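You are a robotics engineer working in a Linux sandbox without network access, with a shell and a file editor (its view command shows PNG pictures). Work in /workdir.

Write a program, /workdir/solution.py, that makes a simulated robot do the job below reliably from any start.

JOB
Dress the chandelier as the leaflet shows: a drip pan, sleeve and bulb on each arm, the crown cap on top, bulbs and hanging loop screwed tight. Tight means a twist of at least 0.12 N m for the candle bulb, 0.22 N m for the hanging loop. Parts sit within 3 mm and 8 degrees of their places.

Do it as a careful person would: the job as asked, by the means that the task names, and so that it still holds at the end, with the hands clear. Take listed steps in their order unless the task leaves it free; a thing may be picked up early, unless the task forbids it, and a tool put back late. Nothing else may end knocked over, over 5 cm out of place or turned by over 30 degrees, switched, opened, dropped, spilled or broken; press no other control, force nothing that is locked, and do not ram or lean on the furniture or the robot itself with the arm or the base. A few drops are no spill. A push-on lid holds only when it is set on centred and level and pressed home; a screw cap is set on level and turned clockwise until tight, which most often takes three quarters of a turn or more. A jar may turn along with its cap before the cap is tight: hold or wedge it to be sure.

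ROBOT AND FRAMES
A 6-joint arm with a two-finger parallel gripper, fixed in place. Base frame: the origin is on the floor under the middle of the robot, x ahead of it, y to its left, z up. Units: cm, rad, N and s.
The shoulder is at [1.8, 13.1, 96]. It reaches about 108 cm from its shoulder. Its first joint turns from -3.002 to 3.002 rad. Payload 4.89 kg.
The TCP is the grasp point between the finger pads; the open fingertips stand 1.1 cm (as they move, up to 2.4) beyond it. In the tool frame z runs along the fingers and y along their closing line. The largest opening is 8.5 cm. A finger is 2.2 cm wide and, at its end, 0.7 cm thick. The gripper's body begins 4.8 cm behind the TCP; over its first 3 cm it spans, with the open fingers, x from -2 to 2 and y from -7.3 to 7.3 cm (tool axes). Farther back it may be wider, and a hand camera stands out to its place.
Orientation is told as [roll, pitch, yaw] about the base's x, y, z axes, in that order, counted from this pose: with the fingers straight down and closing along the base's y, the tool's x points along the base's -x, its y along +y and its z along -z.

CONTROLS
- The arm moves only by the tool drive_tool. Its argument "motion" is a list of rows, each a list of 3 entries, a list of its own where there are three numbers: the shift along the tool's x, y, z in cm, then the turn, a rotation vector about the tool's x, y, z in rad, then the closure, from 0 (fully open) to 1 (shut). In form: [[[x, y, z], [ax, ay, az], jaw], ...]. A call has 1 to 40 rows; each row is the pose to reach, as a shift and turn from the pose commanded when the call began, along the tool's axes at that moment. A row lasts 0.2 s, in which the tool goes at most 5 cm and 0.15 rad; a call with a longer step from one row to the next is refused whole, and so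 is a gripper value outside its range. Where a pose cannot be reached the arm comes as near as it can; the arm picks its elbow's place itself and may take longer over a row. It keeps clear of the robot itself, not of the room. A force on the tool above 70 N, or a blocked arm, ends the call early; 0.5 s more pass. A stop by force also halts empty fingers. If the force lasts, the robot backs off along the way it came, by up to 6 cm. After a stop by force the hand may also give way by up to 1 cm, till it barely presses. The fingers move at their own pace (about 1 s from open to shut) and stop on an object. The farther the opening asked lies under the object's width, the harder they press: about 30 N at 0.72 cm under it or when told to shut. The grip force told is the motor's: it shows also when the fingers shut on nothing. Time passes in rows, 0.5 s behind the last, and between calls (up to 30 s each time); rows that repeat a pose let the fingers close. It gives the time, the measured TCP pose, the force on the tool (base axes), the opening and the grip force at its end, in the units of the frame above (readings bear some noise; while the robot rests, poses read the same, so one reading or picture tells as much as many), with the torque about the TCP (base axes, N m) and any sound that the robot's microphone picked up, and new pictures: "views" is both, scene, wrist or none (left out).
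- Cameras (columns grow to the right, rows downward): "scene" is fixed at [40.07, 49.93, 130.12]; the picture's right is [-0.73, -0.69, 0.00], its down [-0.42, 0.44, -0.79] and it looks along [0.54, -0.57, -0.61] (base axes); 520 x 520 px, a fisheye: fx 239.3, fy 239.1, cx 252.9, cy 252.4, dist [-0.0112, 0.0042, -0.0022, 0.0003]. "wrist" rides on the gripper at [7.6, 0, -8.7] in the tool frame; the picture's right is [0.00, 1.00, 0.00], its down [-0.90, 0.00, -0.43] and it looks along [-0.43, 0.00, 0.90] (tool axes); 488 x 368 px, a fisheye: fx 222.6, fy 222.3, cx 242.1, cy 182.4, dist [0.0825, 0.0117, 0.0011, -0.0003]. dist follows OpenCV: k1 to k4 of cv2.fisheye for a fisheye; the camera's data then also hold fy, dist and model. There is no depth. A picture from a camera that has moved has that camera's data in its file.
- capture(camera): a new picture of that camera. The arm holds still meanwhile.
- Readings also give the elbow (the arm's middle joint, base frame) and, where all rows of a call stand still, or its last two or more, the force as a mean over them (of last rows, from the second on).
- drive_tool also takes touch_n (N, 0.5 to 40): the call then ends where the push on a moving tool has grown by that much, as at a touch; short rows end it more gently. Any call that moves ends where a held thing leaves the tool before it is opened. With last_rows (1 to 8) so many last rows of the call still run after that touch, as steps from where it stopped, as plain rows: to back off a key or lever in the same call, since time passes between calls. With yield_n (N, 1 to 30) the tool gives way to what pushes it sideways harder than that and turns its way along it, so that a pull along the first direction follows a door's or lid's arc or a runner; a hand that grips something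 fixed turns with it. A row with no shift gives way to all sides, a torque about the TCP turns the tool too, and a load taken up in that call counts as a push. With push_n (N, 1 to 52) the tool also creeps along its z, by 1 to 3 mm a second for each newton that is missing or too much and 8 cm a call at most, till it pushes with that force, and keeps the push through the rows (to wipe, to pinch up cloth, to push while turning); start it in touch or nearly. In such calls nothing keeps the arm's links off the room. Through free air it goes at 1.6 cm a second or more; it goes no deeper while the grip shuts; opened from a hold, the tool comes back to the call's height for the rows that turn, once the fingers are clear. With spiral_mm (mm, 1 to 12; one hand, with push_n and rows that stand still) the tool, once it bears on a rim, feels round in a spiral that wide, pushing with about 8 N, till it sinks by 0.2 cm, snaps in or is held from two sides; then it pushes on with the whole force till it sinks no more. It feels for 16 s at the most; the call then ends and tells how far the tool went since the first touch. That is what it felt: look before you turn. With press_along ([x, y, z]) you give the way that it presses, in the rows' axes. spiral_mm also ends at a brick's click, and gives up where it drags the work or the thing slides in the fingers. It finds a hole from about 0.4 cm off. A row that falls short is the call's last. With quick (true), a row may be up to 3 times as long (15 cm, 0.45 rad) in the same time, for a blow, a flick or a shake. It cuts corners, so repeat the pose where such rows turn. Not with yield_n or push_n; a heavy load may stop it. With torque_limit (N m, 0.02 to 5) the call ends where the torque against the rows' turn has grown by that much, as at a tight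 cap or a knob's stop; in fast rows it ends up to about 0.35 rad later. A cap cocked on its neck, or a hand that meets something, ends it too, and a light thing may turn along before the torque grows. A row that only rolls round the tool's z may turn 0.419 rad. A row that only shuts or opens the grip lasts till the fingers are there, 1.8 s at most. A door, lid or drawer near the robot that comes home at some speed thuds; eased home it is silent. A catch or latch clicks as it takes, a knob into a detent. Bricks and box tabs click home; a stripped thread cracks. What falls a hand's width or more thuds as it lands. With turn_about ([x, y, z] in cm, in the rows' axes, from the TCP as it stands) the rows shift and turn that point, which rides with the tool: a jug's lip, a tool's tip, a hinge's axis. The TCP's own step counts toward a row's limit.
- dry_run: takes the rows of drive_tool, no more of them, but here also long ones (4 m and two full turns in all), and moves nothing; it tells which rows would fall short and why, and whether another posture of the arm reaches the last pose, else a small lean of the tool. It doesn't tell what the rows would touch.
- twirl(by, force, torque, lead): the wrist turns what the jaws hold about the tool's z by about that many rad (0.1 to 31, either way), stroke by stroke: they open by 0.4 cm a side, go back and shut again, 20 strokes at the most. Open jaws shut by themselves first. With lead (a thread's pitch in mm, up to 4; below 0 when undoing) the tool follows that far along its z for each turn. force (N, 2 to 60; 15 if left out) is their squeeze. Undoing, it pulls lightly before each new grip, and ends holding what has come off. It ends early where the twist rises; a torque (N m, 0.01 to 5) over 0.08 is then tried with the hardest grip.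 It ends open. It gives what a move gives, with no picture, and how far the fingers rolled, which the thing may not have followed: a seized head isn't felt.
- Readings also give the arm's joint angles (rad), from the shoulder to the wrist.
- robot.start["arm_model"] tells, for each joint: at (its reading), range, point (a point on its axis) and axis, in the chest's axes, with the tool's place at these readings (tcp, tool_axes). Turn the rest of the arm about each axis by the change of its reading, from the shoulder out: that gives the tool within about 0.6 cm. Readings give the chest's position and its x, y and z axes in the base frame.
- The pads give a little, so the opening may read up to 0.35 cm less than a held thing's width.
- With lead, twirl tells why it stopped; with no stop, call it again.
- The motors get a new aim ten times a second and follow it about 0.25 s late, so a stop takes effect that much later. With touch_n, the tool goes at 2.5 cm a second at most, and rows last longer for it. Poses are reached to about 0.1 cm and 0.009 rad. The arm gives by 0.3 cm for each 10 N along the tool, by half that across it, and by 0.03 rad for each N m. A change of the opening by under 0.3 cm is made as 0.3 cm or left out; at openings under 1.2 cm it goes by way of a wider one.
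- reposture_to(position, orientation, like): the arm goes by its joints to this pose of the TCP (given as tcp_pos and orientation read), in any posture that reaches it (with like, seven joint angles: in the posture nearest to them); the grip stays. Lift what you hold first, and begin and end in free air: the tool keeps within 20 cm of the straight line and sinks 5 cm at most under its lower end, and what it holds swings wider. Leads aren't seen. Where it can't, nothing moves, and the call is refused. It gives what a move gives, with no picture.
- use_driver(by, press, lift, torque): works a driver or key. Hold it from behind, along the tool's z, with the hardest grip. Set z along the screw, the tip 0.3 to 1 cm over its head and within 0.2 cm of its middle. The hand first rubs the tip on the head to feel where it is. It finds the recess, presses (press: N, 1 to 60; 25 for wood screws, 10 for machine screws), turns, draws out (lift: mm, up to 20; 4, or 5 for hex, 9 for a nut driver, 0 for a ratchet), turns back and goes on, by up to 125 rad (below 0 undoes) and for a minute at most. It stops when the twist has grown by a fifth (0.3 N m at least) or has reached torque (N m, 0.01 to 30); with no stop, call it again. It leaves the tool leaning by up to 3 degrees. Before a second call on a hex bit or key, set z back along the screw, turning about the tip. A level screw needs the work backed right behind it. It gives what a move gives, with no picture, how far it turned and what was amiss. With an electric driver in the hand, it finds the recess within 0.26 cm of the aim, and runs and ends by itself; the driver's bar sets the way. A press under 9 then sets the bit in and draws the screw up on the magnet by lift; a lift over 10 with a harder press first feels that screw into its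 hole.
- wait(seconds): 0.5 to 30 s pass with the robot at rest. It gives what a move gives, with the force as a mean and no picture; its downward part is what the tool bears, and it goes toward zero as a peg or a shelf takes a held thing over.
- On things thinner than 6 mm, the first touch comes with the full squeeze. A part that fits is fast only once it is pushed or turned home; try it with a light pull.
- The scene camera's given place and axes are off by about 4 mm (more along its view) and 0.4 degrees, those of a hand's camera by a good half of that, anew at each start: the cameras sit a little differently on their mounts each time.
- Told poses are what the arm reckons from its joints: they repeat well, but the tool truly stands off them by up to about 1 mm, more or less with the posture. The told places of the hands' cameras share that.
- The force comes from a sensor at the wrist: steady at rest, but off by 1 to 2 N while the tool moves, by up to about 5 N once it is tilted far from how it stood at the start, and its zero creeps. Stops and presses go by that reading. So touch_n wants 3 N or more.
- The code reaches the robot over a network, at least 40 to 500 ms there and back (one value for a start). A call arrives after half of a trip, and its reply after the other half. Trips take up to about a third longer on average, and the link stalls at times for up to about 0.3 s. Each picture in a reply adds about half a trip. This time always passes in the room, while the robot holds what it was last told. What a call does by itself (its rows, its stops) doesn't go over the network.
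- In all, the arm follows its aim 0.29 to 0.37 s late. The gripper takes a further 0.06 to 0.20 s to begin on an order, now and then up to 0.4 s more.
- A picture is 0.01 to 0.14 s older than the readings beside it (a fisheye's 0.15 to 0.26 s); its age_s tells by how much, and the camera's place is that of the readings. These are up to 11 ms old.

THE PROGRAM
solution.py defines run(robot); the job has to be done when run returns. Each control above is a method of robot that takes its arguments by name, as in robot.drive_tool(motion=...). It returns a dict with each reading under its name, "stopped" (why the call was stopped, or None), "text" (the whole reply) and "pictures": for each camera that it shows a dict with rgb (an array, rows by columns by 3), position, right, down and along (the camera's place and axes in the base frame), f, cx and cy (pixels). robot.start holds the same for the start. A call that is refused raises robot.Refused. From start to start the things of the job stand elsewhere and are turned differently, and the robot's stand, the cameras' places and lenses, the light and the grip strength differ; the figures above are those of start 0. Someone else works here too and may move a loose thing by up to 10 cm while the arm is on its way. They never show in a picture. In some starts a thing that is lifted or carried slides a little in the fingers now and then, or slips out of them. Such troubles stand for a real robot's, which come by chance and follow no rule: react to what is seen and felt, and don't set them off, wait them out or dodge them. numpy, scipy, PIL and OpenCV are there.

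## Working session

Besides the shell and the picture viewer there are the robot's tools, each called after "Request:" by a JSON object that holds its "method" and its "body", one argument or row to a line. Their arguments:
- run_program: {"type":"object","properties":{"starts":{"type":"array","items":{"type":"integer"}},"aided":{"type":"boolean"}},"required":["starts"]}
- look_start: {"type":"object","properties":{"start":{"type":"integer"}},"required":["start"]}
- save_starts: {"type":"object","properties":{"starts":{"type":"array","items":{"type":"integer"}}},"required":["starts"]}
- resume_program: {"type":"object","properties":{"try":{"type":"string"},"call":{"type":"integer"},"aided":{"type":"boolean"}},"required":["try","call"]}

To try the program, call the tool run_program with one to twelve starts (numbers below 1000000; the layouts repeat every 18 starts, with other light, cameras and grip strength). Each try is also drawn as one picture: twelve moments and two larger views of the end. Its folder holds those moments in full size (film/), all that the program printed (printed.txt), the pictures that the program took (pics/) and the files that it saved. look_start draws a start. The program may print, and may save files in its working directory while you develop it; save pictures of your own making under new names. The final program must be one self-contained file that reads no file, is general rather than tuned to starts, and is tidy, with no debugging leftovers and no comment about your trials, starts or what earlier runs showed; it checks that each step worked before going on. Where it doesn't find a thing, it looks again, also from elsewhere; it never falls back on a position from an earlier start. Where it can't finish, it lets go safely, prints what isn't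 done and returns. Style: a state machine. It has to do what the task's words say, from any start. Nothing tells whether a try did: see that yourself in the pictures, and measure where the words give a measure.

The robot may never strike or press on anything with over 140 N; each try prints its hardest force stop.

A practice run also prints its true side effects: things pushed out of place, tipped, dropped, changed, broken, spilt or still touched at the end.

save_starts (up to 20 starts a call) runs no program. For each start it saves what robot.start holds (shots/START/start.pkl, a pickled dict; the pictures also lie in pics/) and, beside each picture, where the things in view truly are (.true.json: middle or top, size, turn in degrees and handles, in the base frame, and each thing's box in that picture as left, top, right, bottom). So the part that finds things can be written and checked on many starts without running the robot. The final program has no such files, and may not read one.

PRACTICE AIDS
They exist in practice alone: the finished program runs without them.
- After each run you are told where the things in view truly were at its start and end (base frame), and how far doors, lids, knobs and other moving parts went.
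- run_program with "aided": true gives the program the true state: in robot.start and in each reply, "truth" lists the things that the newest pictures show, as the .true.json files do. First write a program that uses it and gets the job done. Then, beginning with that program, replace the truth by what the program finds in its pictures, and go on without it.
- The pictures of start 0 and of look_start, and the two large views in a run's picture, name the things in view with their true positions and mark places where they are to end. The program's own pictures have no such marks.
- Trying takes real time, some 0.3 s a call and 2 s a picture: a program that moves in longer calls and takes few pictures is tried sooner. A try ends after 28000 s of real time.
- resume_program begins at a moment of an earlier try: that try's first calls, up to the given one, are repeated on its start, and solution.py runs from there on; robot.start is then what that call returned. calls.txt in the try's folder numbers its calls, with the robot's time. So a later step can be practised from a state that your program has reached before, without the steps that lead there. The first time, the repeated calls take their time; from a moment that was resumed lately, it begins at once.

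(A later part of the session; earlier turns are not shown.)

```bash
cd /workdir/dev; cat -n src/55_plan.py
```

```text
     1	# ---------------------------------------------------------------- planning
     2	
     3	class Space:
     4	    """How far arm, hand and load (spheres in the tool frame) stay clear of everything; and ways through it all."""
     5	    TIGHT, FREE, ROOMY = .2, 1.4, 2.
     6	
     7	    def __init__(self, kinematics, world, *without):
     8	        self.kinematics, self.world = kinematics, world
     9	        self.spheres = world.spheres(*without)
    10	        self.tree, self.radii = cKDTree(self.spheres[:, :3]), np.append(self.spheres[:, 3], 0)
    11	        self.floor = TABLE if world.table else TABLE + 28
    12	
    13	    def to_walls(self, points):
    14	        """The distance to the wall behind the table and to what stands beside it."""
    15	        if not self.world.table:
    16	            return np.full(points.shape[:-1], np.inf)
    17	        x, y, z = np.moveaxis((points - self.world.table.p) @ self.world.table.R, -1, 0)
    18	        return np.minimum(self.world.half[1] - y, np.maximum(self.world.half[0] - abs(x), z - 16))
    19	
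    20	    def to_things(self, points, reach):
    21	        distance, index = self.tree.query(points, 3, distance_upper_bound=reach + 2 * self.ROOMY)
    22	        return (distance - self.radii[index]).min(-1)
    23	
    24	    def clearance(self, poses, opening, load=None):
    25	        """One figure for each pose; below zero where something touches or the arm cannot reach."""
    26	        q, slack = self.kinematics.solve(poses)
    27	        result, points = np.full(len(q), -9.), np.vstack([corners(*box) for box in hand_boxes(opening)])
    28	        reached = np.flatnonzero(slack > -.04)
    29	        for batch in (reached[i:i + 200] for i in range(0, len(reached), 200)):
    30	            (p, R), arm = self.kinematics.chain(q[batch])
    31	            hand = points @ R.swapaxes(1, 2) + p[:, None]
    32	            lowest = hand[..., 2].min(1)
    33	            clear = [.6 + 60 * slack[batch], hand_gap(Pose(p, R), opening, self.spheres), self.to_walls(hand).min(1),
    34	                     hand[:, points[:, 2] < -3, 2].min(1) - self.floor - .5,
    35	                     (np.minimum.reduce([self.to_things(arm, 7.), self.to_walls(arm), arm[..., 2] - self.floor])
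    36	                      - Kinematics.RADII).min(1)]
    37	            folded = np.linalg.norm(hand[:, -40:, None] - arm[:, None, Kinematics.NEAR_HAND], axis=3)
    38	            clear.append(2 * (folded.min((1, 2)) - 5))
    39	            if load is not None:
    40	                held = load[:, :3] @ R.swapaxes(1, 2) + p[:, None]
    41	                gap = (self.to_things(held, 1.8) - load[:, 3]).min(1)
    42	                clear.append(np.interp(gap, (-.12, 0, self.FREE, 3), (-1, .45, self.FREE, 3)))
    43	                lowest = np.minimum(lowest, (held[..., 2] - load[:, 3]).min(1) + .4)
    44	            # The fingertips and the load may come close to the table, but do not count as free there.
    45	            clear.append(np.interp(lowest - self.floor, (0, .12, 4, 6), (-1, .8, self.FREE, self.ROOMY)))
    46	            result[batch] = np.minimum.reduce(clear)
    47	        return result.reshape(poses.p.shape[:-1])
    48	
    49	    def way_out(self, pose, opening, load=None):
    50	        """Poses that lead in straight legs from a tight place into the open, coming no closer to anything; or None."""
    51	        back, steps = -pose.R[:, 2], np.append(np.arange(0, 6, .5), np.arange(6, 24))
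    52	        if load is not None:
    53	            # A part may brush what it already rests against.
    54	            room = self.to_things(pose.apply(load[:, :3]), 1.8)
    55	            load = np.column_stack([load[:, :3], np.minimum(load[:, 3], room - .04)])
    56	        need, lift = min(self.TIGHT, self.clearance(pose, opening, load) - .04), UP * (0. if load is None else .6)
    57	        ways = unit(np.array([back, back + UP, UP] if load is None else [UP, back + UP, back]))
    58	        poses = pose.moved(lift + steps[:, None] * ways[:, None])
    59	        clear = self.clearance(poses, opening, load)
    60	        worst = np.minimum.accumulate(clear, 1)
    61	        cost = (.04 * steps + .05 * np.arange(3)[:, None] - 2 * np.minimum(worst, .8) - clear
    62	                - np.minimum(clear, 1).cumsum(1) / (1 + np.arange(len(steps))))
    63	        cost[(worst < max(need, min(worst[0, 0] - .1, .45))) | (clear < self.FREE) | (steps < 5)] = np.inf
    64	        if np.isfinite(cost).any():
    65	            return [pose.moved(lift), poses.at(np.unravel_index(cost.argmin(), cost.shape))]
    66	        return self.wriggle(pose, opening, load, min(need - .05, 0))
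    67	
    68	    def wriggle(self, pose, opening, load, need):
    69	        """Climbs toward more room by small random steps, keeping the best paths; straightens the first to get out."""
    70	        chance, paths, worst = self.world.chance, [[pose]], np.array([self.ROOMY])
    71	        for count in range(90):
    72	            parent = chance.integers(len(paths), size=250)
    73	            ends, size = Pose.stack([path[-1] for path in paths]).at(parent), min(.3 + .02 * count, 1.)
    74	            lever = ends.R[:, :, 2] * chance.choice([0, 0, 12, 24], (250, 1))
    75	            swings = turn(chance.normal(size=(250, 3)) * .02 * size * (count > 3 or load is None))
    76	            shifts = unit(chance.normal((0, 0, .3), 1, (250, 3))) * min(size, .8) * chance.choice([.3, 1], (250, 1))
    77	            poses = Pose(ends.p - lever + shifts, swings) * Pose(lever, ends.R)
    78	            clear, away = self.clearance(poses, opening, load), np.linalg.norm(poses.p - pose.p, axis=1)
    79	            worst = np.minimum(worst[parent], clear)
    80	            score = clear + worst + .1 * away + .03 * poses.p[:, 2] + chance.normal(0, .05, 250)
    81	            best = [i for i in np.argsort(-score)[:25] if clear[i] >= need]
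    82	            if not best:
    83	                return None
    84	            paths, worst = [paths[parent[i]] + [poses.at(i)] for i in best], worst[best]
    85	            if clear[best[0]] >= self.FREE + .2 and away[best[0]] >= 5:
    86	                return self.straightened(paths[0], opening, load)[1:]
    87	        return None
    88	
    89	    def straightened(self, path, opening, load):
    90	        """The path without the corners that can be cut at no loss of room."""
    91	        clear, kept = self.clearance(Pose.stack(path), opening, load), [0]
    92	
    93	        def roomy(i, k):
    94	            cut = Pose.stack([path[i].blend(path[k], (n - i) / (k - i)) for n in range(i, k)])
    95	            return (self.clearance(cut, opening, load) >= np.minimum(clear[i:k], .9) - .05).all()
    96	        while kept[-1] < len(path) - 1:
    97	            last = kept[-1]
    98	            kept.append(next((k for k in range(len(path) - 1, last + 1, -2) if roomy(last, k)), last + 1))
    99	        return [path[i] for i in kept]
   100	
   101	    def eased(self, path, opening, thing):
   102	        """A tight path bent, between its ends, to leave most room; more of it round a part that a touch may upset."""
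   103	        chance, poses = self.world.chance, Pose.stack(path[:1] + along(path, .25, .02))
   104	        part = np.vstack([thing.spheres, np.insert(thing.pose.apply(thing.shape.pieces[0][1]), 3, 0, axis=1)])
   105	        places = np.arange(len(poses.p))
   106	        freedom = np.minimum(np.minimum(places, places[::-1]) / 3, 1)
   107	
   108	        def pinch(ways):
   109	            row = Pose(ways.p.reshape(-1, 3), ways.R.reshape(-1, 3, 3))
   110	            room = np.minimum(self.clearance(row, opening), hand_gap(row, opening, part) - .25)
   111	            return np.exp(-room / .08).reshape(ways.p.shape[:-1])
   112	        now = pinch(poses)
   113	        if now.max() < .2:
   114	            return path
   115	        for size in np.geomspace(.25, .04, 80):
   116	            middles = chance.choice(places, (20, 1), p=now / now.sum()) + chance.normal(0, 2, (20, 1))
   117	            bumps = np.exp(-((places - middles) / chance.uniform(2, 8, (20, 1))) ** 2) * freedom
   118	            shifts, swings = bumps[..., None] * chance.normal(0, size, (2, 20, 1, 3))
   119	            bent = Pose(poses.p + shifts, turn(swings.reshape(-1, 3) / 10).reshape(20, -1, 3, 3) @ poses.R)
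   120	            cost = np.where(np.linalg.norm(np.diff(bent.p, axis=1), axis=2).max(1)[:, None] < .4, pinch(bent), np.inf)
   121	            best = cost.sum(1).argmin()
   122	            if cost[best].sum() < now.sum():
   123	                poses, now = bent.at(best), cost[best]
   124	        return [poses.at(i) for i in places]
   125	
   126	    def leg(self, a, b):
   127	        """Poses along the straight line between two sets of joint angles."""
   128	        n = 2 + int(abs(b - a) @ (90, 90, 60, 30, 30, 12) / 1.5)
   129	        return self.kinematics.chain(np.linspace(a, b, n))[0]
   130	
   131	    def route(self, start, goal, opening, load=None):
   132	        """Legs in joint space from one pose to another that keep well clear, as arrays of poses; or None.
   133	
   134	        Where the straight way is barred, trees of detours grow upward from both ends until a leg joins them."""
   135	        ends, chance = Pose.stack([start, goal]), self.world.chance
   136	        trees, at_ends = [[[q]] for q in self.kinematics.solve(ends)[0]], self.clearance(ends, opening, load)
   137	
   138	        def free(poses):
   139	            away = np.linalg.norm(poses.p - ends.p[:, None], axis=2)
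   140	            need = np.minimum((np.maximum(at_ends, 0)[:, None] - .15 + .08 * away).min(0), margin)
   141	            over_table = load is None or self.world.on_table(poses.p, -4) | (away.min(0) < 12)
   142	            return (self.clearance(poses, opening, load) >= need) & over_table | (away[0] < 1)
   143	
   144	        def passable(one, other):
   145	            poses = self.leg(one, other)
   146	            return free(poses.at(np.s_[::6])).all() and free(poses).all()
   147	
   148	        def highest(tree):
   149	            heights = self.kinematics.chain(np.array([path[-1] for path in tree]))[0].p[:, 2]
   150	            return [tree[i] for i in np.argsort(chance.normal(0, 4, len(tree)) - np.minimum(heights, TABLE + 36))[:9]]
   151	
   152	        def branches(tree, end, first):
   153	            if first:
   154	                inward = unit((self.kinematics.origin - end.p) * (1, 1, 0))
   155	                shifts = np.array([UP * up + inward * pull for up in (7, 14, 22, 32) for pull in (0, 8, 20)])
   156	                paths = [tree[0] + [q] for q in self.kinematics.solve(end.moved(shifts))[0]]
   157	            else:
   158	                paths = [path + [path[-1] + chance.normal((0, -.08, 0, 0, 0, 0), (.08, .08, .12, .2, .2, .4)) * size]
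   159	                         for size in chance.choice([.2, .5, 1, 2], 20) for path in highest(tree)]
   160	            paths = itertools.compress(paths, free(self.kinematics.chain(np.array([path[-1] for path in paths]))[0]))
   161	            return list(itertools.islice((path for path in paths if passable(*path[-2:])), 8))
   162	
   163	        for count, margin in enumerate(np.linspace(self.FREE, .8, 24) if at_ends[1] >= 0 else ()):
   164	            pairs = sorted(itertools.product(*map(highest, trees)),
   165	                           key=lambda pair: (abs(np.diff(pair[0] + pair[1][::-1], axis=0)) @ (3, 3, 2, 1, 1, .3)).sum())
   166	            way, legs = next((out + back[::-1] for out, back in pairs if passable(out[-1], back[-1])), None), []
   167	            while way:
   168	                skip = next((k for k in range(len(way) - 1, 1, -1) if count > 1 and passable(way[0], way[k])), 1)
   169	                legs, way = legs + [self.leg(way[0], way[skip])], way[skip:]
   170	                if len(way) == 1:
   171	                    return legs
   172	            for tree, end in zip(trees, (start, goal)):
   173	                tree += branches(tree, end, count == 0)
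   174	        return None
   175	
   176	
   177	# A pick has the tool's pose and opening, and the ways out from there with the hand empty and laden.
   178	# A delivery has the tool's poses for looking, for hovering and for letting go.
   179	Pick = namedtuple('Pick', 'cost thing part grip pitch pose opening empty laden', defaults=(None, None))
   180	Delivery = namedtuple('Delivery', 'cost spot look hover release')
   181	
   182	
   183	class Planner:
   184	    """Chooses how parts are taken, where they go, and how the hand turns them."""
   185	    AWKWARD = 4.5       # a part that costs more than this to fit is first set aside
   186	    EASY = 1.5          # if setting it aside will cost no more than this, that can wait for its turn
   187	
   188	    def __init__(self, kinematics, world):
   189	        self.kinematics, self.world = kinematics, world
   190	
   191	    def space(self, *without):
   192	        return Space(self.kinematics, self.world, *without)
   193	
   194	    def strain(self, poses, clearance):
   195	        """The cost of a tight place, of an awkward posture, and of repeating a failure."""
   196	        slack, rise = self.kinematics.solve(poses)[1].reshape(clearance.shape), poses.R[..., 2, 2]
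   197	        cost = np.interp(clearance, (-.1, Space.TIGHT, .8), (7.8, 2.4, 0))
   198	        cost += 4 * np.maximum(.2 - slack, 0) + .6 * (1 + rise) ** 2
   199	        for failed in self.world.failed:
   200	            near, aligned = np.linalg.norm(poses.p - failed.p, axis=-1) < 3, (poses.R * failed.R).sum((-1, -2)) > 2.75
   201	            cost += 2 * (near & aligned)
   202	        return np.where((clearance >= -.1) & (rise < .1), cost, np.inf)
   203	
   204	    @staticmethod
   205	    def grip_poses(thing, part, grip, ways):
   206	        """Tool poses and their costs for rows of azimuth, pitch, roll, offset across the pads and depth in them."""
   207	        azimuth, pitch, roll, offset, depth = ways.T
   208	        frame = part * grip.frame
   209	        R = frame.R @ hand_axes(*np.radians([azimuth, pitch, roll]))
   210	        x, y, z = R[:, 2].T
   211	        across = np.clip(offset - .5 * x, -.75, .75)
   212	        below = abs(x) * PAD + x * across + abs(y) * (grip.width / 2 + 1.3) - y * grip.aside
   213	        bite = np.minimum((frame.p[2] - TABLE - .17 - below) / np.maximum(-z, .01), depth)
   214	        shift = np.column_stack([-across, 0 * x + grip.aside, bite - fingertip(grip.width)])
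   215	        poses = Pose(frame.p, R) * Pose(shift, np.eye(3))
   216	        cost = (2 * abs(pitch - grip.best) / grip.most + 4 * abs(y) + abs(roll) / max(.7 * grip.skew, 1)
   217	                + 1.5 * abs(offset) + 1.2 - bite)
   218	        sound = ((bite > .25) & (z < -.3) & (abs(y) < (.15 if thing.shape is LOOP else .55)) & (depth < 1.21)
   219	                 & (abs(pitch) >= grip.least) & (abs(pitch) <= grip.most) & (abs(roll) <= grip.skew))
< truncated lines 220-241 >
...	                best = ways[distinct[:int(3 + 57 * spread)]]
   242	                scatter = chance.normal(size=(900 // len(best), *best.shape)) * (10, 10, .6 * grip.skew, .5, .5)
   243	                poses, cost, ways = self.grip_poses(thing, part, grip, np.vstack([best, *(best + scatter * spread)]))
   244	            for gap in (1.8, 1.1, .7)[:3 if len(ways) else 0]:
   245	                total = cost + self.strain(poses, room(poses, grip.width, gap)) + .3 / gap
   246	                found += [Pick(total[i], thing, part, grip, ways[i, 1], poses.at(i), grip.width + gap)
   247	                          for i in np.flatnonzero(np.isfinite(total))]
   248	        return sorted(found, key=lambda pick: pick.cost)
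   249	
   250	    def with_ways(self, pick, goal):
   251	        """The pick with its ways out, dearer where the part brushes something; None if it cannot get to the goal."""
   252	        space, load = self.space(pick.thing), placed(pick.pose.inverse(), pick.thing.spheres)
   253	        empty = self.space().way_out(pick.pose, pick.opening)
   254	        laden = empty and space.way_out(pick.pose, pick.grip.width, load)
   255	        if not laden or not space.route(laden[-1], goal, pick.grip.width, load):
   256	            return None
   257	        path = np.array([pose.apply(load[:, :3]) for pose in along([pick.pose] + laden, .3, .03)])
   258	        brushes = ((space.to_things(path, 1.8) - load[:, 3]).min(1) < .1).sum()
   259	        return pick._replace(cost=pick.cost + brushes * (.1 if pick.grip.firm else .3), empty=empty, laden=laden)
   260	
   261	    def deliveries(self, thing, held, width):
   262	        """Ways to put a part, held in this pose in the tool frame, on a post; the best first."""
   263	        space, mount, found = self.space(thing), MOUNTS[thing.shape], []
   264	        load = placed(held, thing.shape.spheres)
   265	        turns = Pose(np.zeros((36, 3)), turn(np.outer(np.arange(36) * np.pi / 18, UP))) * held.inverse()
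   266	        ahead = unit(np.cross(turns.R[:, :, 1], UP))
   267	        heights = np.append(mount.rest + np.arange(3) * .5, np.linspace(mount.rest, mount.entry + .8, 4)[1:])
   268	        levels = range(3 if thing.shape is PAN else 1)      # a pan may be let go a little above its seat
   269	        for spot in self.world.posts(thing.shape):
   270	            poses = turns.moved(spot + heights[:, None, None] * UP)
   271	            clear = np.minimum(space.clearance(poses, width + 1.6), space.clearance(poses, width) + .6)
   272	            release = np.array([self.strain(poses.at(i), clear[i:].min(0)) + .2 * i for i in levels])
   273	            looks = poses.at(-1).moved(np.array([3.5, 1.5, 0])[:, None, None] * ahead + 1.8 * UP)
   274	            look = self.strain(looks, space.clearance(looks, width, load) - .6) + np.array([0, .5, 1])[:, None]
   275	            q = self.kinematics.solve(Pose.stack([poses.at(0), looks.at(0)]))[0].reshape(2, -1, 6)
   276	            cost = np.where(abs(q[0] - q[1]).max(1) < 1.5, release.min(0) + look.min(0), np.inf)
   277	            found += [Delivery(cost[i], spot, looks.at((look[:, i].argmin(), i)), poses.at((-1, i)),
   278	                               poses.at((release[:, i].argmin(), i))) for i in np.flatnonzero(np.isfinite(cost))]
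   279	        return sorted(found, key=lambda delivery: delivery.cost)
   280	
   281	    def set_downs(self, thing, held, width):
   282	        """Ways to lay a held part on a free place of the table, turned so that it is easy to take again.
   283	
   284	        A part that lay upside down is stood on edge, so far over that it falls the right way up."""
   285	        space, table, grip, found = self.space(thing), self.world.table, thing.grips[0], []
   286	        tool = thing.pose * held.inverse()
   287	        if thing.upturned:
   288	            tilted = hand_axes(0, np.radians(sorted(range(-90, 91), key=abs)))
   289	            enough = (tilted @ held.R)[:, 2, 2] > math.cos(TOPPLES[thing.shape])
   290	            if not enough.any():
   291	                return []
   292	            tool = Pose(tool.p, tilted[enough.argmax()])
   293	        part = Thing(thing.shape, tool * held)
   294	        body = tool.apply(np.vstack([corners(*box) for box in hand_boxes(OPEN)[-5:]]))
   295	        foot = np.append(part.middle[:2], min(part.lowest, body[:, 2].min() - 1.1) if thing.upturned else part.lowest)
   296	        spots = table.apply(np.array(list(itertools.product(range(-48, 49, 3), range(-24, 25, 3), [0.]))))
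   297	        room = cKDTree(space.spheres[:, :2]).query(spots[:, :2])[0]
   298	        reach, inside, carried = (np.linalg.norm((spots - point)[:, :2], axis=1)
   299	                                  for point in (self.kinematics.origin, self.world.chandelier.pose.p, thing.middle))
   300	        bad = (np.maximum(12 - room, 0) / 2 + np.maximum(abs(reach - 64) - 10, 0) / 8 + np.maximum(24 - inside, 0) / 3
   301	               + carried / 100)
   302	        pitch = math.radians(grip.best if part.pose.R[2, 2] > .7 else max(grip.best, 45))
   303	        for i in np.argsort(bad)[:12]:
   304	            laid = part.pose.moved(spots[i] - foot)
   305	            parts = Pose.stack([laid.turned(turn(UP * yaw), spots[i]) for yaw in np.arange(18) * np.pi / 9])
   306	            x, y, _ = ((.1 * heading(self.kinematics.outward(spots[i])) - UP) @ parts.R).T
   307	            again = parts * Pose(grip.frame.p, hand_axes(np.arctan2(y, x), pitch)) * station(-1.4)
   308	            poses = parts * held.inverse()
   309	            down, above, later = (self.strain(p, space.clearance(p.moved(UP * .3), width + 1.6))
   310	                                  for p in (poses, poses.moved(6 * UP), again))
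   311	            cost = bad[i] + down + above + np.minimum(later, 5)
   312	            found += [Delivery(cost[k], spots[i], *(poses.at(k).moved(UP * z) for z in (6, 1, 0)))
   313	                      for k in np.flatnonzero(np.isfinite(cost))]
   314	        return sorted(found, key=lambda delivery: delivery.cost)
   315	
   316	    def fetch(self, thing, aside=False, grips=None):
   317	        """The best pick from which a part can go straight onto the chandelier, or be set aside; else None."""
   318	        if thing.shape in TOPPLES and thing.leaning and not aside:
   319	            return None
   320	        best, limit = None, np.inf if aside else self.AWKWARD
   321	        grips = grips or [grip for grip in thing.grips if grip.firm or aside]
   322	        for rounds, enough in ((0, 3), (8, 5), (24, 0))[:3 if aside else 2]:
   323	            tried = []
   324	            for pick in self.picks(thing, grips, rounds):
   325	                if pick.cost >= limit - .2:
   326	                    break
   327	                alike = [np.dot(pick.pose.gap(pose), (.3, 1)) < .15 or abs(pick.pitch - pitch) < 5
   328	                         for grip, pose, pitch in tried if grip is pick.grip]
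   329	                if len(alike) > 9 // len(grips) + 1 or any(alike):
   330	                    continue
   331	                held = pick.pose.inverse() * pick.part
   332	                ends = (self.set_downs if aside else self.deliveries)(thing, held, pick.grip.width)
   333	                cost = pick.cost + (ends[0].cost * (not aside) if ends else np.inf)
   334	                whole = cost < limit and self.with_ways(pick._replace(cost=cost), ends[0].look)
   335	                tried.append((pick.grip, pick.pose, np.nan if aside or cost < limit and not whole else pick.pitch))
   336	                if whole and whole.cost < limit:
   337	                    best, limit = whole, whole.cost
   338	            if best and best.cost < enough:
   339	                break
   340	        return best
   341	
   342	    def blockers(self, thing):
   343	        """The loose parts that stand in the way of the best grip on this one."""
   344	        world = copy.copy(self.world)
   345	        world.loose = [thing]
   346	        pick = Planner(self.kinematics, world).fetch(thing, aside=True)
   347	        if not pick:
   348	            return []
   349	        poses = Pose.stack(along([pick.pose] + pick.empty, .5, .05))
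   350	        arm = self.kinematics.chain(self.kinematics.solve(poses)[0])[1]
   351	        arm = np.column_stack([arm.reshape(-1, 3), np.tile(Kinematics.RADII, len(arm))])
   352	        return [t for t in self.world.loose if t is not thing
   353	                and min(hand_gap(poses, pick.opening, t.spheres).min(), touching(arm, t.spheres)) < .7]
   354	
   355	    def shoves(self, thing):
   356	        """Free ways over the table to where a part can be taken, the surest first, as paths for the end of a sleeve.
   357	
   358	        The sleeve leads a pan by its dish, and pushes any other part from behind; a bulb goes best sideways."""
   359	        world, space, start = copy.copy(self.world), self.space(thing), thing.middle * (1, 1, 0) + UP * TABLE
   360	        shifts = [distance * heading(angle) for distance in range(6, 25, 3) for angle in np.arange(24) * np.pi / 12]
   361	        for shift in sorted(shifts, key=lambda v: np.linalg.norm(v) + abs(v @ thing.pose.R[:, 2])):
   362	            way, steps = unit(shift), np.arange(round(np.linalg.norm(shift)) + 2)
   363	            moved = Thing(thing.shape, thing.pose.moved(shift))
   364	            swept = thing.spheres[:, :3] + steps[2:, None, None] * way
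   365	            if not world.on_table(moved.middle, 7) or (space.to_things(swept, 1.8) < thing.spheres[:, 3]).any():
   366	                continue
   367	            world.loose = [moved if t is thing else t for t in self.world.loose]
   368	            if any(pick.cost < 4.5 for pick in Planner(self.kinematics, world).picks(moved, thing.grips, 0)):
   369	                behind = np.insert(start + UP - np.arange(0, 9, .25)[:, None] * way, 3, 2.2, axis=1)
   370	                back = next(i / 4 for i, end in enumerate(behind) if touching(end[None], thing.spheres) > 0)
   371	                yield start + UP * .45 + (steps - back * (thing.shape is not PAN))[:, None] * way
   372	
   373	    def pull(self, thing, points, sleeve, held):
   374	        """Poses that bring the end of a held sleeve down at a part and lead it along these points; or None."""
   375	        space, chance, load = self.space(thing, sleeve), self.world.chance, placed(held, SLEEVE.spheres)
   376	        parts = hand_axes(*chance.uniform((-np.pi, -1, -1), (np.pi, 1, 1), (6000, 3)).T) * (1, -1, -1)
   377	        paths, worst, steepest = [[]] * len(parts), np.full(len(parts), Space.FREE), .72 if thing.shape is PAN else .85
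   378	        for count, point in enumerate([points[0]] * 9 + list(points)):
   379	            slope = np.hypot(parts[:, 0, 2], parts[:, 1, 2])
   380	            # A slanting sleeve pushes with the low side of its rim.
   381	            ends = point + 1.26 * slope[:, None] * UP - parts[:, :, 2] * (1, 1, 0) * (thing.shape is not PAN)
   382	            poses = Pose(ends, parts) * held.inverse()
   383	            clear = np.where(slope < steepest, space.clearance(poses, HOOKS[0].width, load), -9)
   384	            if clear.max() < min(count - 6, 0) * .6:
   385	                return None
   386	            worst = np.minimum(worst, clear) if count > 8 else worst
   387	            best = np.argsort(-clear - 2 * worst + chance.normal(0, .03, len(clear)))[:60]
   388	            paths = [paths[i] + [poses.at(i)] * (count > 8) for i in best] * 15
   389	            parts = turn(chance.normal(0, .03 if count > 5 else .1, (len(paths), 3))) @ np.tile(parts[best], (15, 1, 1))
   390	            parts[:60], worst = poses.R[best] @ held.R, np.tile(worst[best], 15)
   391	        way = worst[0] > 0 and self.space(sleeve).way_out(paths[0][0], HOOKS[0].width, load)
   392	        return way[::-1] + paths[0] if way else None
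   393	
   394	    def tow(self, thing):
   395	        """For a part that is out of reach: the pick of a sleeve to move it with, if any, and the path of its end."""
   396	        sleeves, shoves = [t for t in self.world.loose if t.shape is SLEEVE and t is not thing], None
   397	        for hook in HOOKS:
   398	            pick = next(filter(None, (self.fetch(sleeve, True, [hook]) for sleeve in sleeves)), None)
   399	            shoves = list(itertools.islice(self.shoves(thing), 8)) if pick and shoves is None else shoves
   400	            for points in shoves if pick else ():
   401	                if self.pull(thing, points, pick.thing, pick.pose.inverse() * pick.part):
   402	                    return pick, points
   403	        return None, None
   404	
   405	    def arc(self, thing):
   406	        """The best clockwise arc for turning a part on its post: tool poses a notch apart, about zero; or None."""
   407	        space, thread, arcs = self.space(thing), THREADS[thing.shape], []
   408	        azimuths = self.kinematics.outward(thing.pose.p) + np.pi - np.arange(2 * NOTCHES) * 2 * np.pi / NOTCHES
   409	        for tilt in np.radians(thread.tilts):
   410	            R = hand_axes(azimuths, tilt)
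   411	            poses = Pose(thing.pose.p + UP * (thread.height + 1.25) - (fingertip(thread.width) - 1.25) * R[:, :, 2], R)
   412	            q, slack = self.kinematics.solve(poses)
   413	            clear = space.clearance(poses.moved(np.array([.6, -.9])[:, None, None] * UP), thread.clearing).min(0)
   414	            free = (clear > .5) & (slack > .03)
   415	            breaks = np.flatnonzero(~free[1:] | ~free[:-1] | (abs(np.diff(q, axis=0)).max(1) > .2)) + 1
   416	            run = max(np.split(np.arange(len(free)), breaks), key=len)
   417	            if len(run) > NOTCHES * (.55 if thing.shape is LOOP else .08):
   418	                arcs.append((.55 * NOTCHES / len(run) + 2 * tilt, poses.at(run).moved(-thing.pose.p)))
   419	        return min(arcs, key=lambda arc: arc[0])[1] if arcs else None
   420	
   421	    def cornered(self, thing):
   422	        """Whether a part will be hard to take once its turn has come and it is the last of its kind."""
   423	        world = copy.copy(self.world)
   424	        world.fitted = list(world.fitted)
   425	        for shape in ORDER[len(world.fitted):ORDER.index(thing.shape) + ORDER.count(thing.shape) - 1]:
   426	            spot = min(world.posts(shape), key=lambda p: np.linalg.norm(p - thing.middle))
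   427	            world.fitted.append(Thing(shape, UPRIGHT.moved(spot + UP * MOUNTS[shape].home)))
   428	        world.loose = [t for t in world.loose if t is thing or ORDER.index(t.shape) > ORDER.index(thing.shape)]
   429	        later = Planner(self.kinematics, world)
   430	        if later.fetch(thing):
   431	            return False
   432	        pick = later.fetch(thing, aside=True)
   433	        return not pick or pick.cost > self.EASY
```

```bash
cd /workdir/dev; cat -n src/60_arm.py; cat src/70_job.py | head -230
```

```text
     1	# ---------------------------------------------------------------- moving
     2	
     3	class Mishap(Exception):
     4	    """A step did not go as planned."""
     5	
     6	
     7	class Arm:
     8	    """Sends the tool along paths of base-frame poses and keeps the latest readings."""
     9	
    10	    def __init__(self, robot):
    11	        self.robot = robot
    12	        self.closure = 0.
    13	        self.read(robot.start)
    14	        self.aim = self.pose
    15	
    16	    def read(self, reply):
    17	        self.pose = Pose(np.array(reply['tcp_pos'], float),
    18	                         Rotation.from_euler('xyz', reply['orientation']).as_matrix() * (-1, 1, -1))
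    19	        self.opening, self.squeeze = reply['gripper_width'], reply['gripper_force']
    20	        self.force, self.torque = np.array(reply['contact_force'], float), np.array(reply['torque'], float)
    21	        self.stopped = reply['stopped']
    22	
    23	    def send(self, poses, **limits):
    24	        """One call with these rows. Rows count from the commanded pose, which has to be reckoned along."""
    25	        back = self.aim.inverse()
    26	        rows = [[(back * a).p.tolist(), turn_of((back * a).R).tolist(), self.closure] for a in poses]
    27	        self.read(self.robot.drive_tool(motion=rows, **limits))
    28	        distance, angle = poses[-1].gap(self.pose)
    29	        arrived = not self.stopped and distance < .8 + .01 * self.aim.gap(poses[-1])[0] and angle < .1
    30	        if self.stopped and 'measured' not in self.stopped:
    31	            passed = [self.aim] + along([self.aim] + poses, .05, .005)
    32	            self.aim = min(passed, key=lambda a: np.dot(a.gap(self.pose), (1, 10)))
    33	        else:
    34	            self.aim = poses[-1] if arrived else self.pose
    35	        return arrived
    36	
    37	    def anchor(self):
    38	        """Counts the next move from where the tool truly is, which takes out the error of the moves before."""
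    39	        self.aim = self.pose
    40	
    41	    def follow(self, poses, step=4.5, angle=.14, **limits):
    42	        """Goes through the poses in straight legs; tells whether the tool got to the end."""
    43	        rows = along([self.aim] + list(poses), step, angle)
    44	        while rows:
    45	            n = next((i for i, a in enumerate(rows) if i == 39 or self.aim.gap(a)[1] > 2.8), len(rows))
    46	            now, rows = rows[:n], rows[n:]
    47	            if not self.send(now if rows else now + now[-1:], **limits):
    48	                return False
    49	        return True
    50	
    51	    def creep(self, poses, step=.4, touch=8):
    52	        """The same, slowly, and only until the tool touches something."""
    53	        return self.follow(poses, step, step / 12, touch_n=touch)
    54	
    55	    def feel(self):
    56	        """Presses down lightly and feels round in a spiral; tells whether the load came to be held from the sides."""
    57	        self.send([self.aim] * 3, push_n=6, spiral_mm=4, press_along=(-UP @ self.aim.R).tolist())
    58	        self.anchor()
    59	        return 'two sides' in (self.stopped or '')
    60	
    61	    def twist(self, axis, readings=1):
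    62	        """The torque about the upright through this point, as the mean of some readings."""
    63	        total = 0.
    64	        for i in range(readings):
    65	            if i:
    66	                self.send([self.aim])
    67	            total += self.torque[2] + np.cross(self.pose.p - axis, self.force)[2] / 100
    68	        return total / readings
    69	
    70	    def jaws(self, opening):
    71	        self.closure = float(np.clip(1 - opening / OPEN, 0, 1))
    72	        self.send([self.aim] * 3)
    73	
    74	
# ---------------------------------------------------------------- the job

class Job:
    """The state machine. Each state is a method that does one step, checks it, and returns the next state."""
    PATIENCE = 48       # fresh starts and mishaps without progress, after which the job is given up
    # Rings of survey views about the arm's first axis: radius, degrees between views, tilt and swivel of the hand.
    SWEEPS = [[(51, 22, -.1, 0), (75, 14, -.05, 0)], [(42, 25, -.1, .9), (62, 17, -.1, -.9), (78, 15, .05, .9)],
              [(48, 21, -.1, -1.5), (68, 15, 0, 1.5)]]

    def __init__(self, robot):
        self.robot, self.arm, self.world = robot, Arm(robot), World()
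        self.kinematics = Kinematics(robot.start)
        self.planner = Planner(self.kinematics, self.world)
        self.home = self.arm.pose
        self.seat, self.blue = UPRIGHT, None        # the camera's error on the hand, and the table's colour
        self.awkward = []                           # parts that are best taken before the chandelier fills
        self.thing = self.pick = self.delivery = None
        self.venture = None                         # the pose that is to blame if the present step goes wrong
        self.held, self.aside = None, False         # the part's pose in the hand, and whether it goes back to the table
        self.towing = None                          # a part that the held sleeve is to move, and the sleeve's path
        self.arc, self.notch, self.turns = None, 0, 0.
        self.attempts = self.setbacks = 0

    def run(self):
        """Steps through the states. A failed step, a refused call or an unusable picture leads to recovery."""
        state = self.survey
        while state:
            try:
                state = state()
            except (Mishap, self.robot.Refused, ValueError, cv2.error) as trouble:
                print(f'{state.__name__}: {trouble}')
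                self.setbacks += 1
                if state == self.finish:
                    break
                state = self.recover if self.setbacks < self.PATIENCE else self.finish
        for shape in ORDER[len(self.world.fitted):]:
            print(f'Not done: a {shape.name} is not on.')
        for thing in self.world.fitted:
            if thing.slack:
                print(f'Not done: a {thing.shape.name} is not tight.')

    # ---- what the states share

    def look(self):
        view = View(self.robot.capture(camera='wrist')['pictures']['wrist'], self.blue, self.arm.pose, self.arm.opening)
        view.camera, self.blue = view.told * self.seat, view.blue
        return view

    def situation(self):
        """The space round the hand, its opening and its load."""
        if self.held:
            return self.planner.space(self.thing), self.arm.opening, placed(self.held, self.thing.shape.spheres)
        return self.planner.space(), self.arm.opening, None

    def withdraw(self, planned=None):
        """Leaves a tight place; by the way planned before, or else upward, if no better one is found."""
        space, opening, load = self.situation()
        if space.clearance(self.arm.aim, opening, load) < Space.FREE:
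            way = space.way_out(self.arm.aim, opening, load) or planned or [self.arm.aim.moved(UP * 3)]
            if not self.arm.creep(way, .5, 15):
                raise Mishap(self.arm.stopped or 'the way out is blocked')

    def travel(self, goal):
        """Goes to a pose in the open; tells whether it got there."""
        space, opening, load = self.situation()
        self.arm.anchor()
        legs = space.route(self.arm.aim, goal, opening, load)
        arrived = legs and all(self.arm.follow([leg.at(i) for i in range(len(leg.p) - 1, 0, -2)][::-1]) for leg in legs)
        if legs and self.arm.stopped:
            raise Mishap(self.arm.stopped)
        return bool(arrived)

    def sweep(self, rings):
        """Pictures from above, from all places on these rings that look onto the table."""
        origin, views = self.kinematics.origin * (1, 1, 0), []
        ground = level_grid((-110, -130), (130, 130), 1.5) + UP * TABLE
        blue = np.zeros(ground.shape[:2], np.uint8)
        poses = [Pose(origin + radius * heading(a) + UP * 109, hand_axes(a + swivel, tilt))
                 for radius, step, tilt, swivel in rings for a in np.radians(np.arange(-130 // step * step, 131, step))]
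        seen = [View(picture) for picture in self.robot.start['pictures'].values()]
        while True:
            for view in seen:
                blue |= View.sample(view.share('table') * view.free, view.pixels(ground)) > .7
            hull = cv2.convexHull(np.float32(ground[largest_patch(blue, 3)][:, :2]))
            wanted = [i for i, a in enumerate(poses) if cv2.pointPolygonTest(hull, a.p[:2].tolist(), True) > -9]
            if not wanted:
                return views
            pose = poses.pop(min(wanted, key=lambda i: np.linalg.norm(poses[i].p - self.arm.pose.p)))
            seen = [self.look()] if self.travel(pose) else []
            views += seen

    def circle(self, target, swivels, tilt, places):
        """Pictures of a point from several sides, with the point at one of these places in the tool frame."""
        views = []
        for R in hand_axes(self.kinematics.outward(target) + np.radians(swivels), tilt):
            if any(self.travel(Pose(target - R @ place, R)) for place in places):
                views.append(self.look())
        return views

    def sight_part(self):
        """Measures the part on the table in a new picture; if nothing of it shows there, it is struck off."""
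        found = self.world.measure_nearby(self.thing, self.look())
        if found.seen > .5 and found.match < .15:
            self.world.loose.remove(self.thing)
            raise Mishap(f'the {self.thing.shape.name} is no longer where it was')
        return found

    def has_grip(self, width):
        return self.arm.squeeze > 6 and abs(self.arm.opening - width) < .75

    def let_go(self):
        self.held = None
        self.arm.jaws(self.pick.grip.width + 1.6)
        self.withdraw()

    def swing(self, notch):
        """Moves the open fingers along their arc round the part."""
        notches = np.linspace(self.notch, notch, 2 + abs(notch - self.notch) // 2).round().astype(int)
        if not self.arm.follow([self.arc.at(i).moved(self.thing.pose.p) for i in notches]):
            raise Mishap(f'the hand cannot get round the {self.thing.shape.name}')
        self.notch = notch

    # ---- the states

    def survey(self):
        """Finds the chandelier, the furnishings and all loose parts."""
        world, views = self.world, []
        self.arm.jaws(OPEN)
        for count, rings in enumerate(self.SWEEPS):
            views += self.sweep(rings)
            if not views:
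                raise Mishap('the hand cannot get over the table')
            if not world.chandelier:
                if not world.find_chandelier(views):
                    continue
                views += self.circle(world.chandelier.pose.p + 14 * UP, (-150, -80, 80, 150), -.1,
                                     [(-15, 0, 20), (-11, 0, 20), (-7, 0, 21)])
                found, self.seat = calibrate(world.chandelier.pose, views)
                world.chandelier.pose = found.pose
            elif count == 1:
                views += self.circle(world.chandelier.pose.p, (-150, -90, -30, 30, 90, 150), .1,
                                     [(-16, 0, 26), (-14, 0, 33), (-8, 0, 36)])
            world.find_furnishings(views)
            if world.find_parts(views, leaning=count > 0):
                break
        if not world.chandelier:
            raise Mishap('the chandelier is not in sight')
        self.awkward = [t for t in world.loose if self.planner.cornered(t)]
        return self.choose

    def choose(self):
        """Picks the next part of the leaflet's order, or a part that has to be set aside first."""
        world, planner = self.world, self.planner
        self.thing, self.setbacks = next((t for t in world.fitted if t.slack), None), self.setbacks + 1
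        if self.setbacks > self.PATIENCE or len(world.fitted) == len(ORDER) and not self.thing:
            return self.finish
        if self.thing:
            return self.check
        shape = ORDER[len(world.fitted)]
        loose = sorted(world.loose, key=lambda t: (world.failures(t), t not in self.awkward))
        due = [t for t in loose if t.shape is shape]
        urgent = [t for t in due if t in self.awkward]
        trapped = [t for t in loose if t in self.awkward and t not in due]

        def blockers(things):
            return (other for t in things for other in planner.blockers(t))
        tactics = [(2 * trapped, 'aside'), (blockers(trapped), 'aside'), (trapped, 'tow'),
                   (urgent, 'fit'), (urgent, 'aside'), (blockers(urgent), 'aside'), (urgent, 'tow'),
                   (due, 'fit'), (due, 'aside'), (blockers(due), 'aside'), (due, 'tow')]
        for thing, tactic in ((t, tactic) for things, tactic in tactics for t in things):
            self.aside = tactic != 'fit'
            self.pick, path = planner.tow(thing) if tactic == 'tow' else (planner.fetch(thing, self.aside), None)
            if self.pick:
                self.thing, self.towing = self.pick.thing, (thing, path) if tactic == 'tow' else None
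                return self.approach
        raise Mishap(f'no {shape.name} is within reach')

    def approach(self):
        """Goes over the part, measures it again, and puts the open fingers round it."""
        thing, pick = self.thing, self.pick
        way, self.venture = [pick.pose] + pick.empty, pick.pose
        self.arm.jaws(pick.opening)
        if not self.travel(way[-1]):
            raise Mishap(f'no way leads to the {thing.shape.name}')
        found = self.sight_part()
        if found.seen > .25:
            if found.match < (.4 if thing.studied else .62):
                return self.study
            shift, thing.pose = found.pose * thing.pose.inverse(), found.pose
            if np.dot(pick.pose.gap(shift * pick.pose), (1, 3)) > .6:
                return self.choose
            self.pick = pick._replace(part=shift * pick.part, pose=shift * pick.pose)
            way = [shift * pose for pose in way]
        way = self.planner.space(thing).eased(way, pick.opening, thing)
        self.arm.anchor()
        if not self.arm.creep(way[::-1]) and self.arm.pose.gap(way[0])[0] > .25:
            raise Mishap(f'the fingers touched something on the way to the {thing.shape.name}')
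        return self.grip

    def study(self):
        """Looks from several sides at a part that does not show as expected: it may lean on something."""
        thing, world, views = self.thing, self.world, [self.look()]
        views += self.circle(thing.middle, (-130, -45, 45, 130), .3, [(2, 0, 10), (0, 0, 16), (-2, 0, 26)])
        masks = [world.sight(view, thing.spheres, thing) for view in views]
        fits = [measure(thing.shape, thing.pose, views, masks) for measure in (world.measure, world.measure_leaning)]
        found = max(fits, key=lambda f: f.match)
        if found.match < .3:
            world.loose.remove(thing)
        if found.match < .45 or thing.studied:
            raise Mishap(f'the {thing.shape.name} cannot be made out')
        thing.pose, thing.studied = found.pose, True
        return self.choose

    def grip(self):
        """Centres the fingers by a last picture, closes them, and lifts."""
        thing, pick, arm = self.thing, self.pick, self.arm
        found = self.sight_part()
        shift = found.pose * thing.pose.inverse() if found.match > .5 and found.seen > .25 else UPRIGHT
        pose, part, thing.pose = shift * pick.pose, shift * pick.part, shift * thing.pose
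        if np.dot(pose.gap(pick.pose), (1, 3)) > 1:
            self.withdraw(pick.empty)
            return self.choose
        if pose.gap(arm.pose)[0] > .08:
            arm.anchor()
            arm.creep([pose], .1)
        for harder in (0, .35):
            arm.jaws(pick.grip.width - .45 - harder)
            if arm.squeeze > 10:
                break
        if not self.has_grip(pick.grip.width):
```

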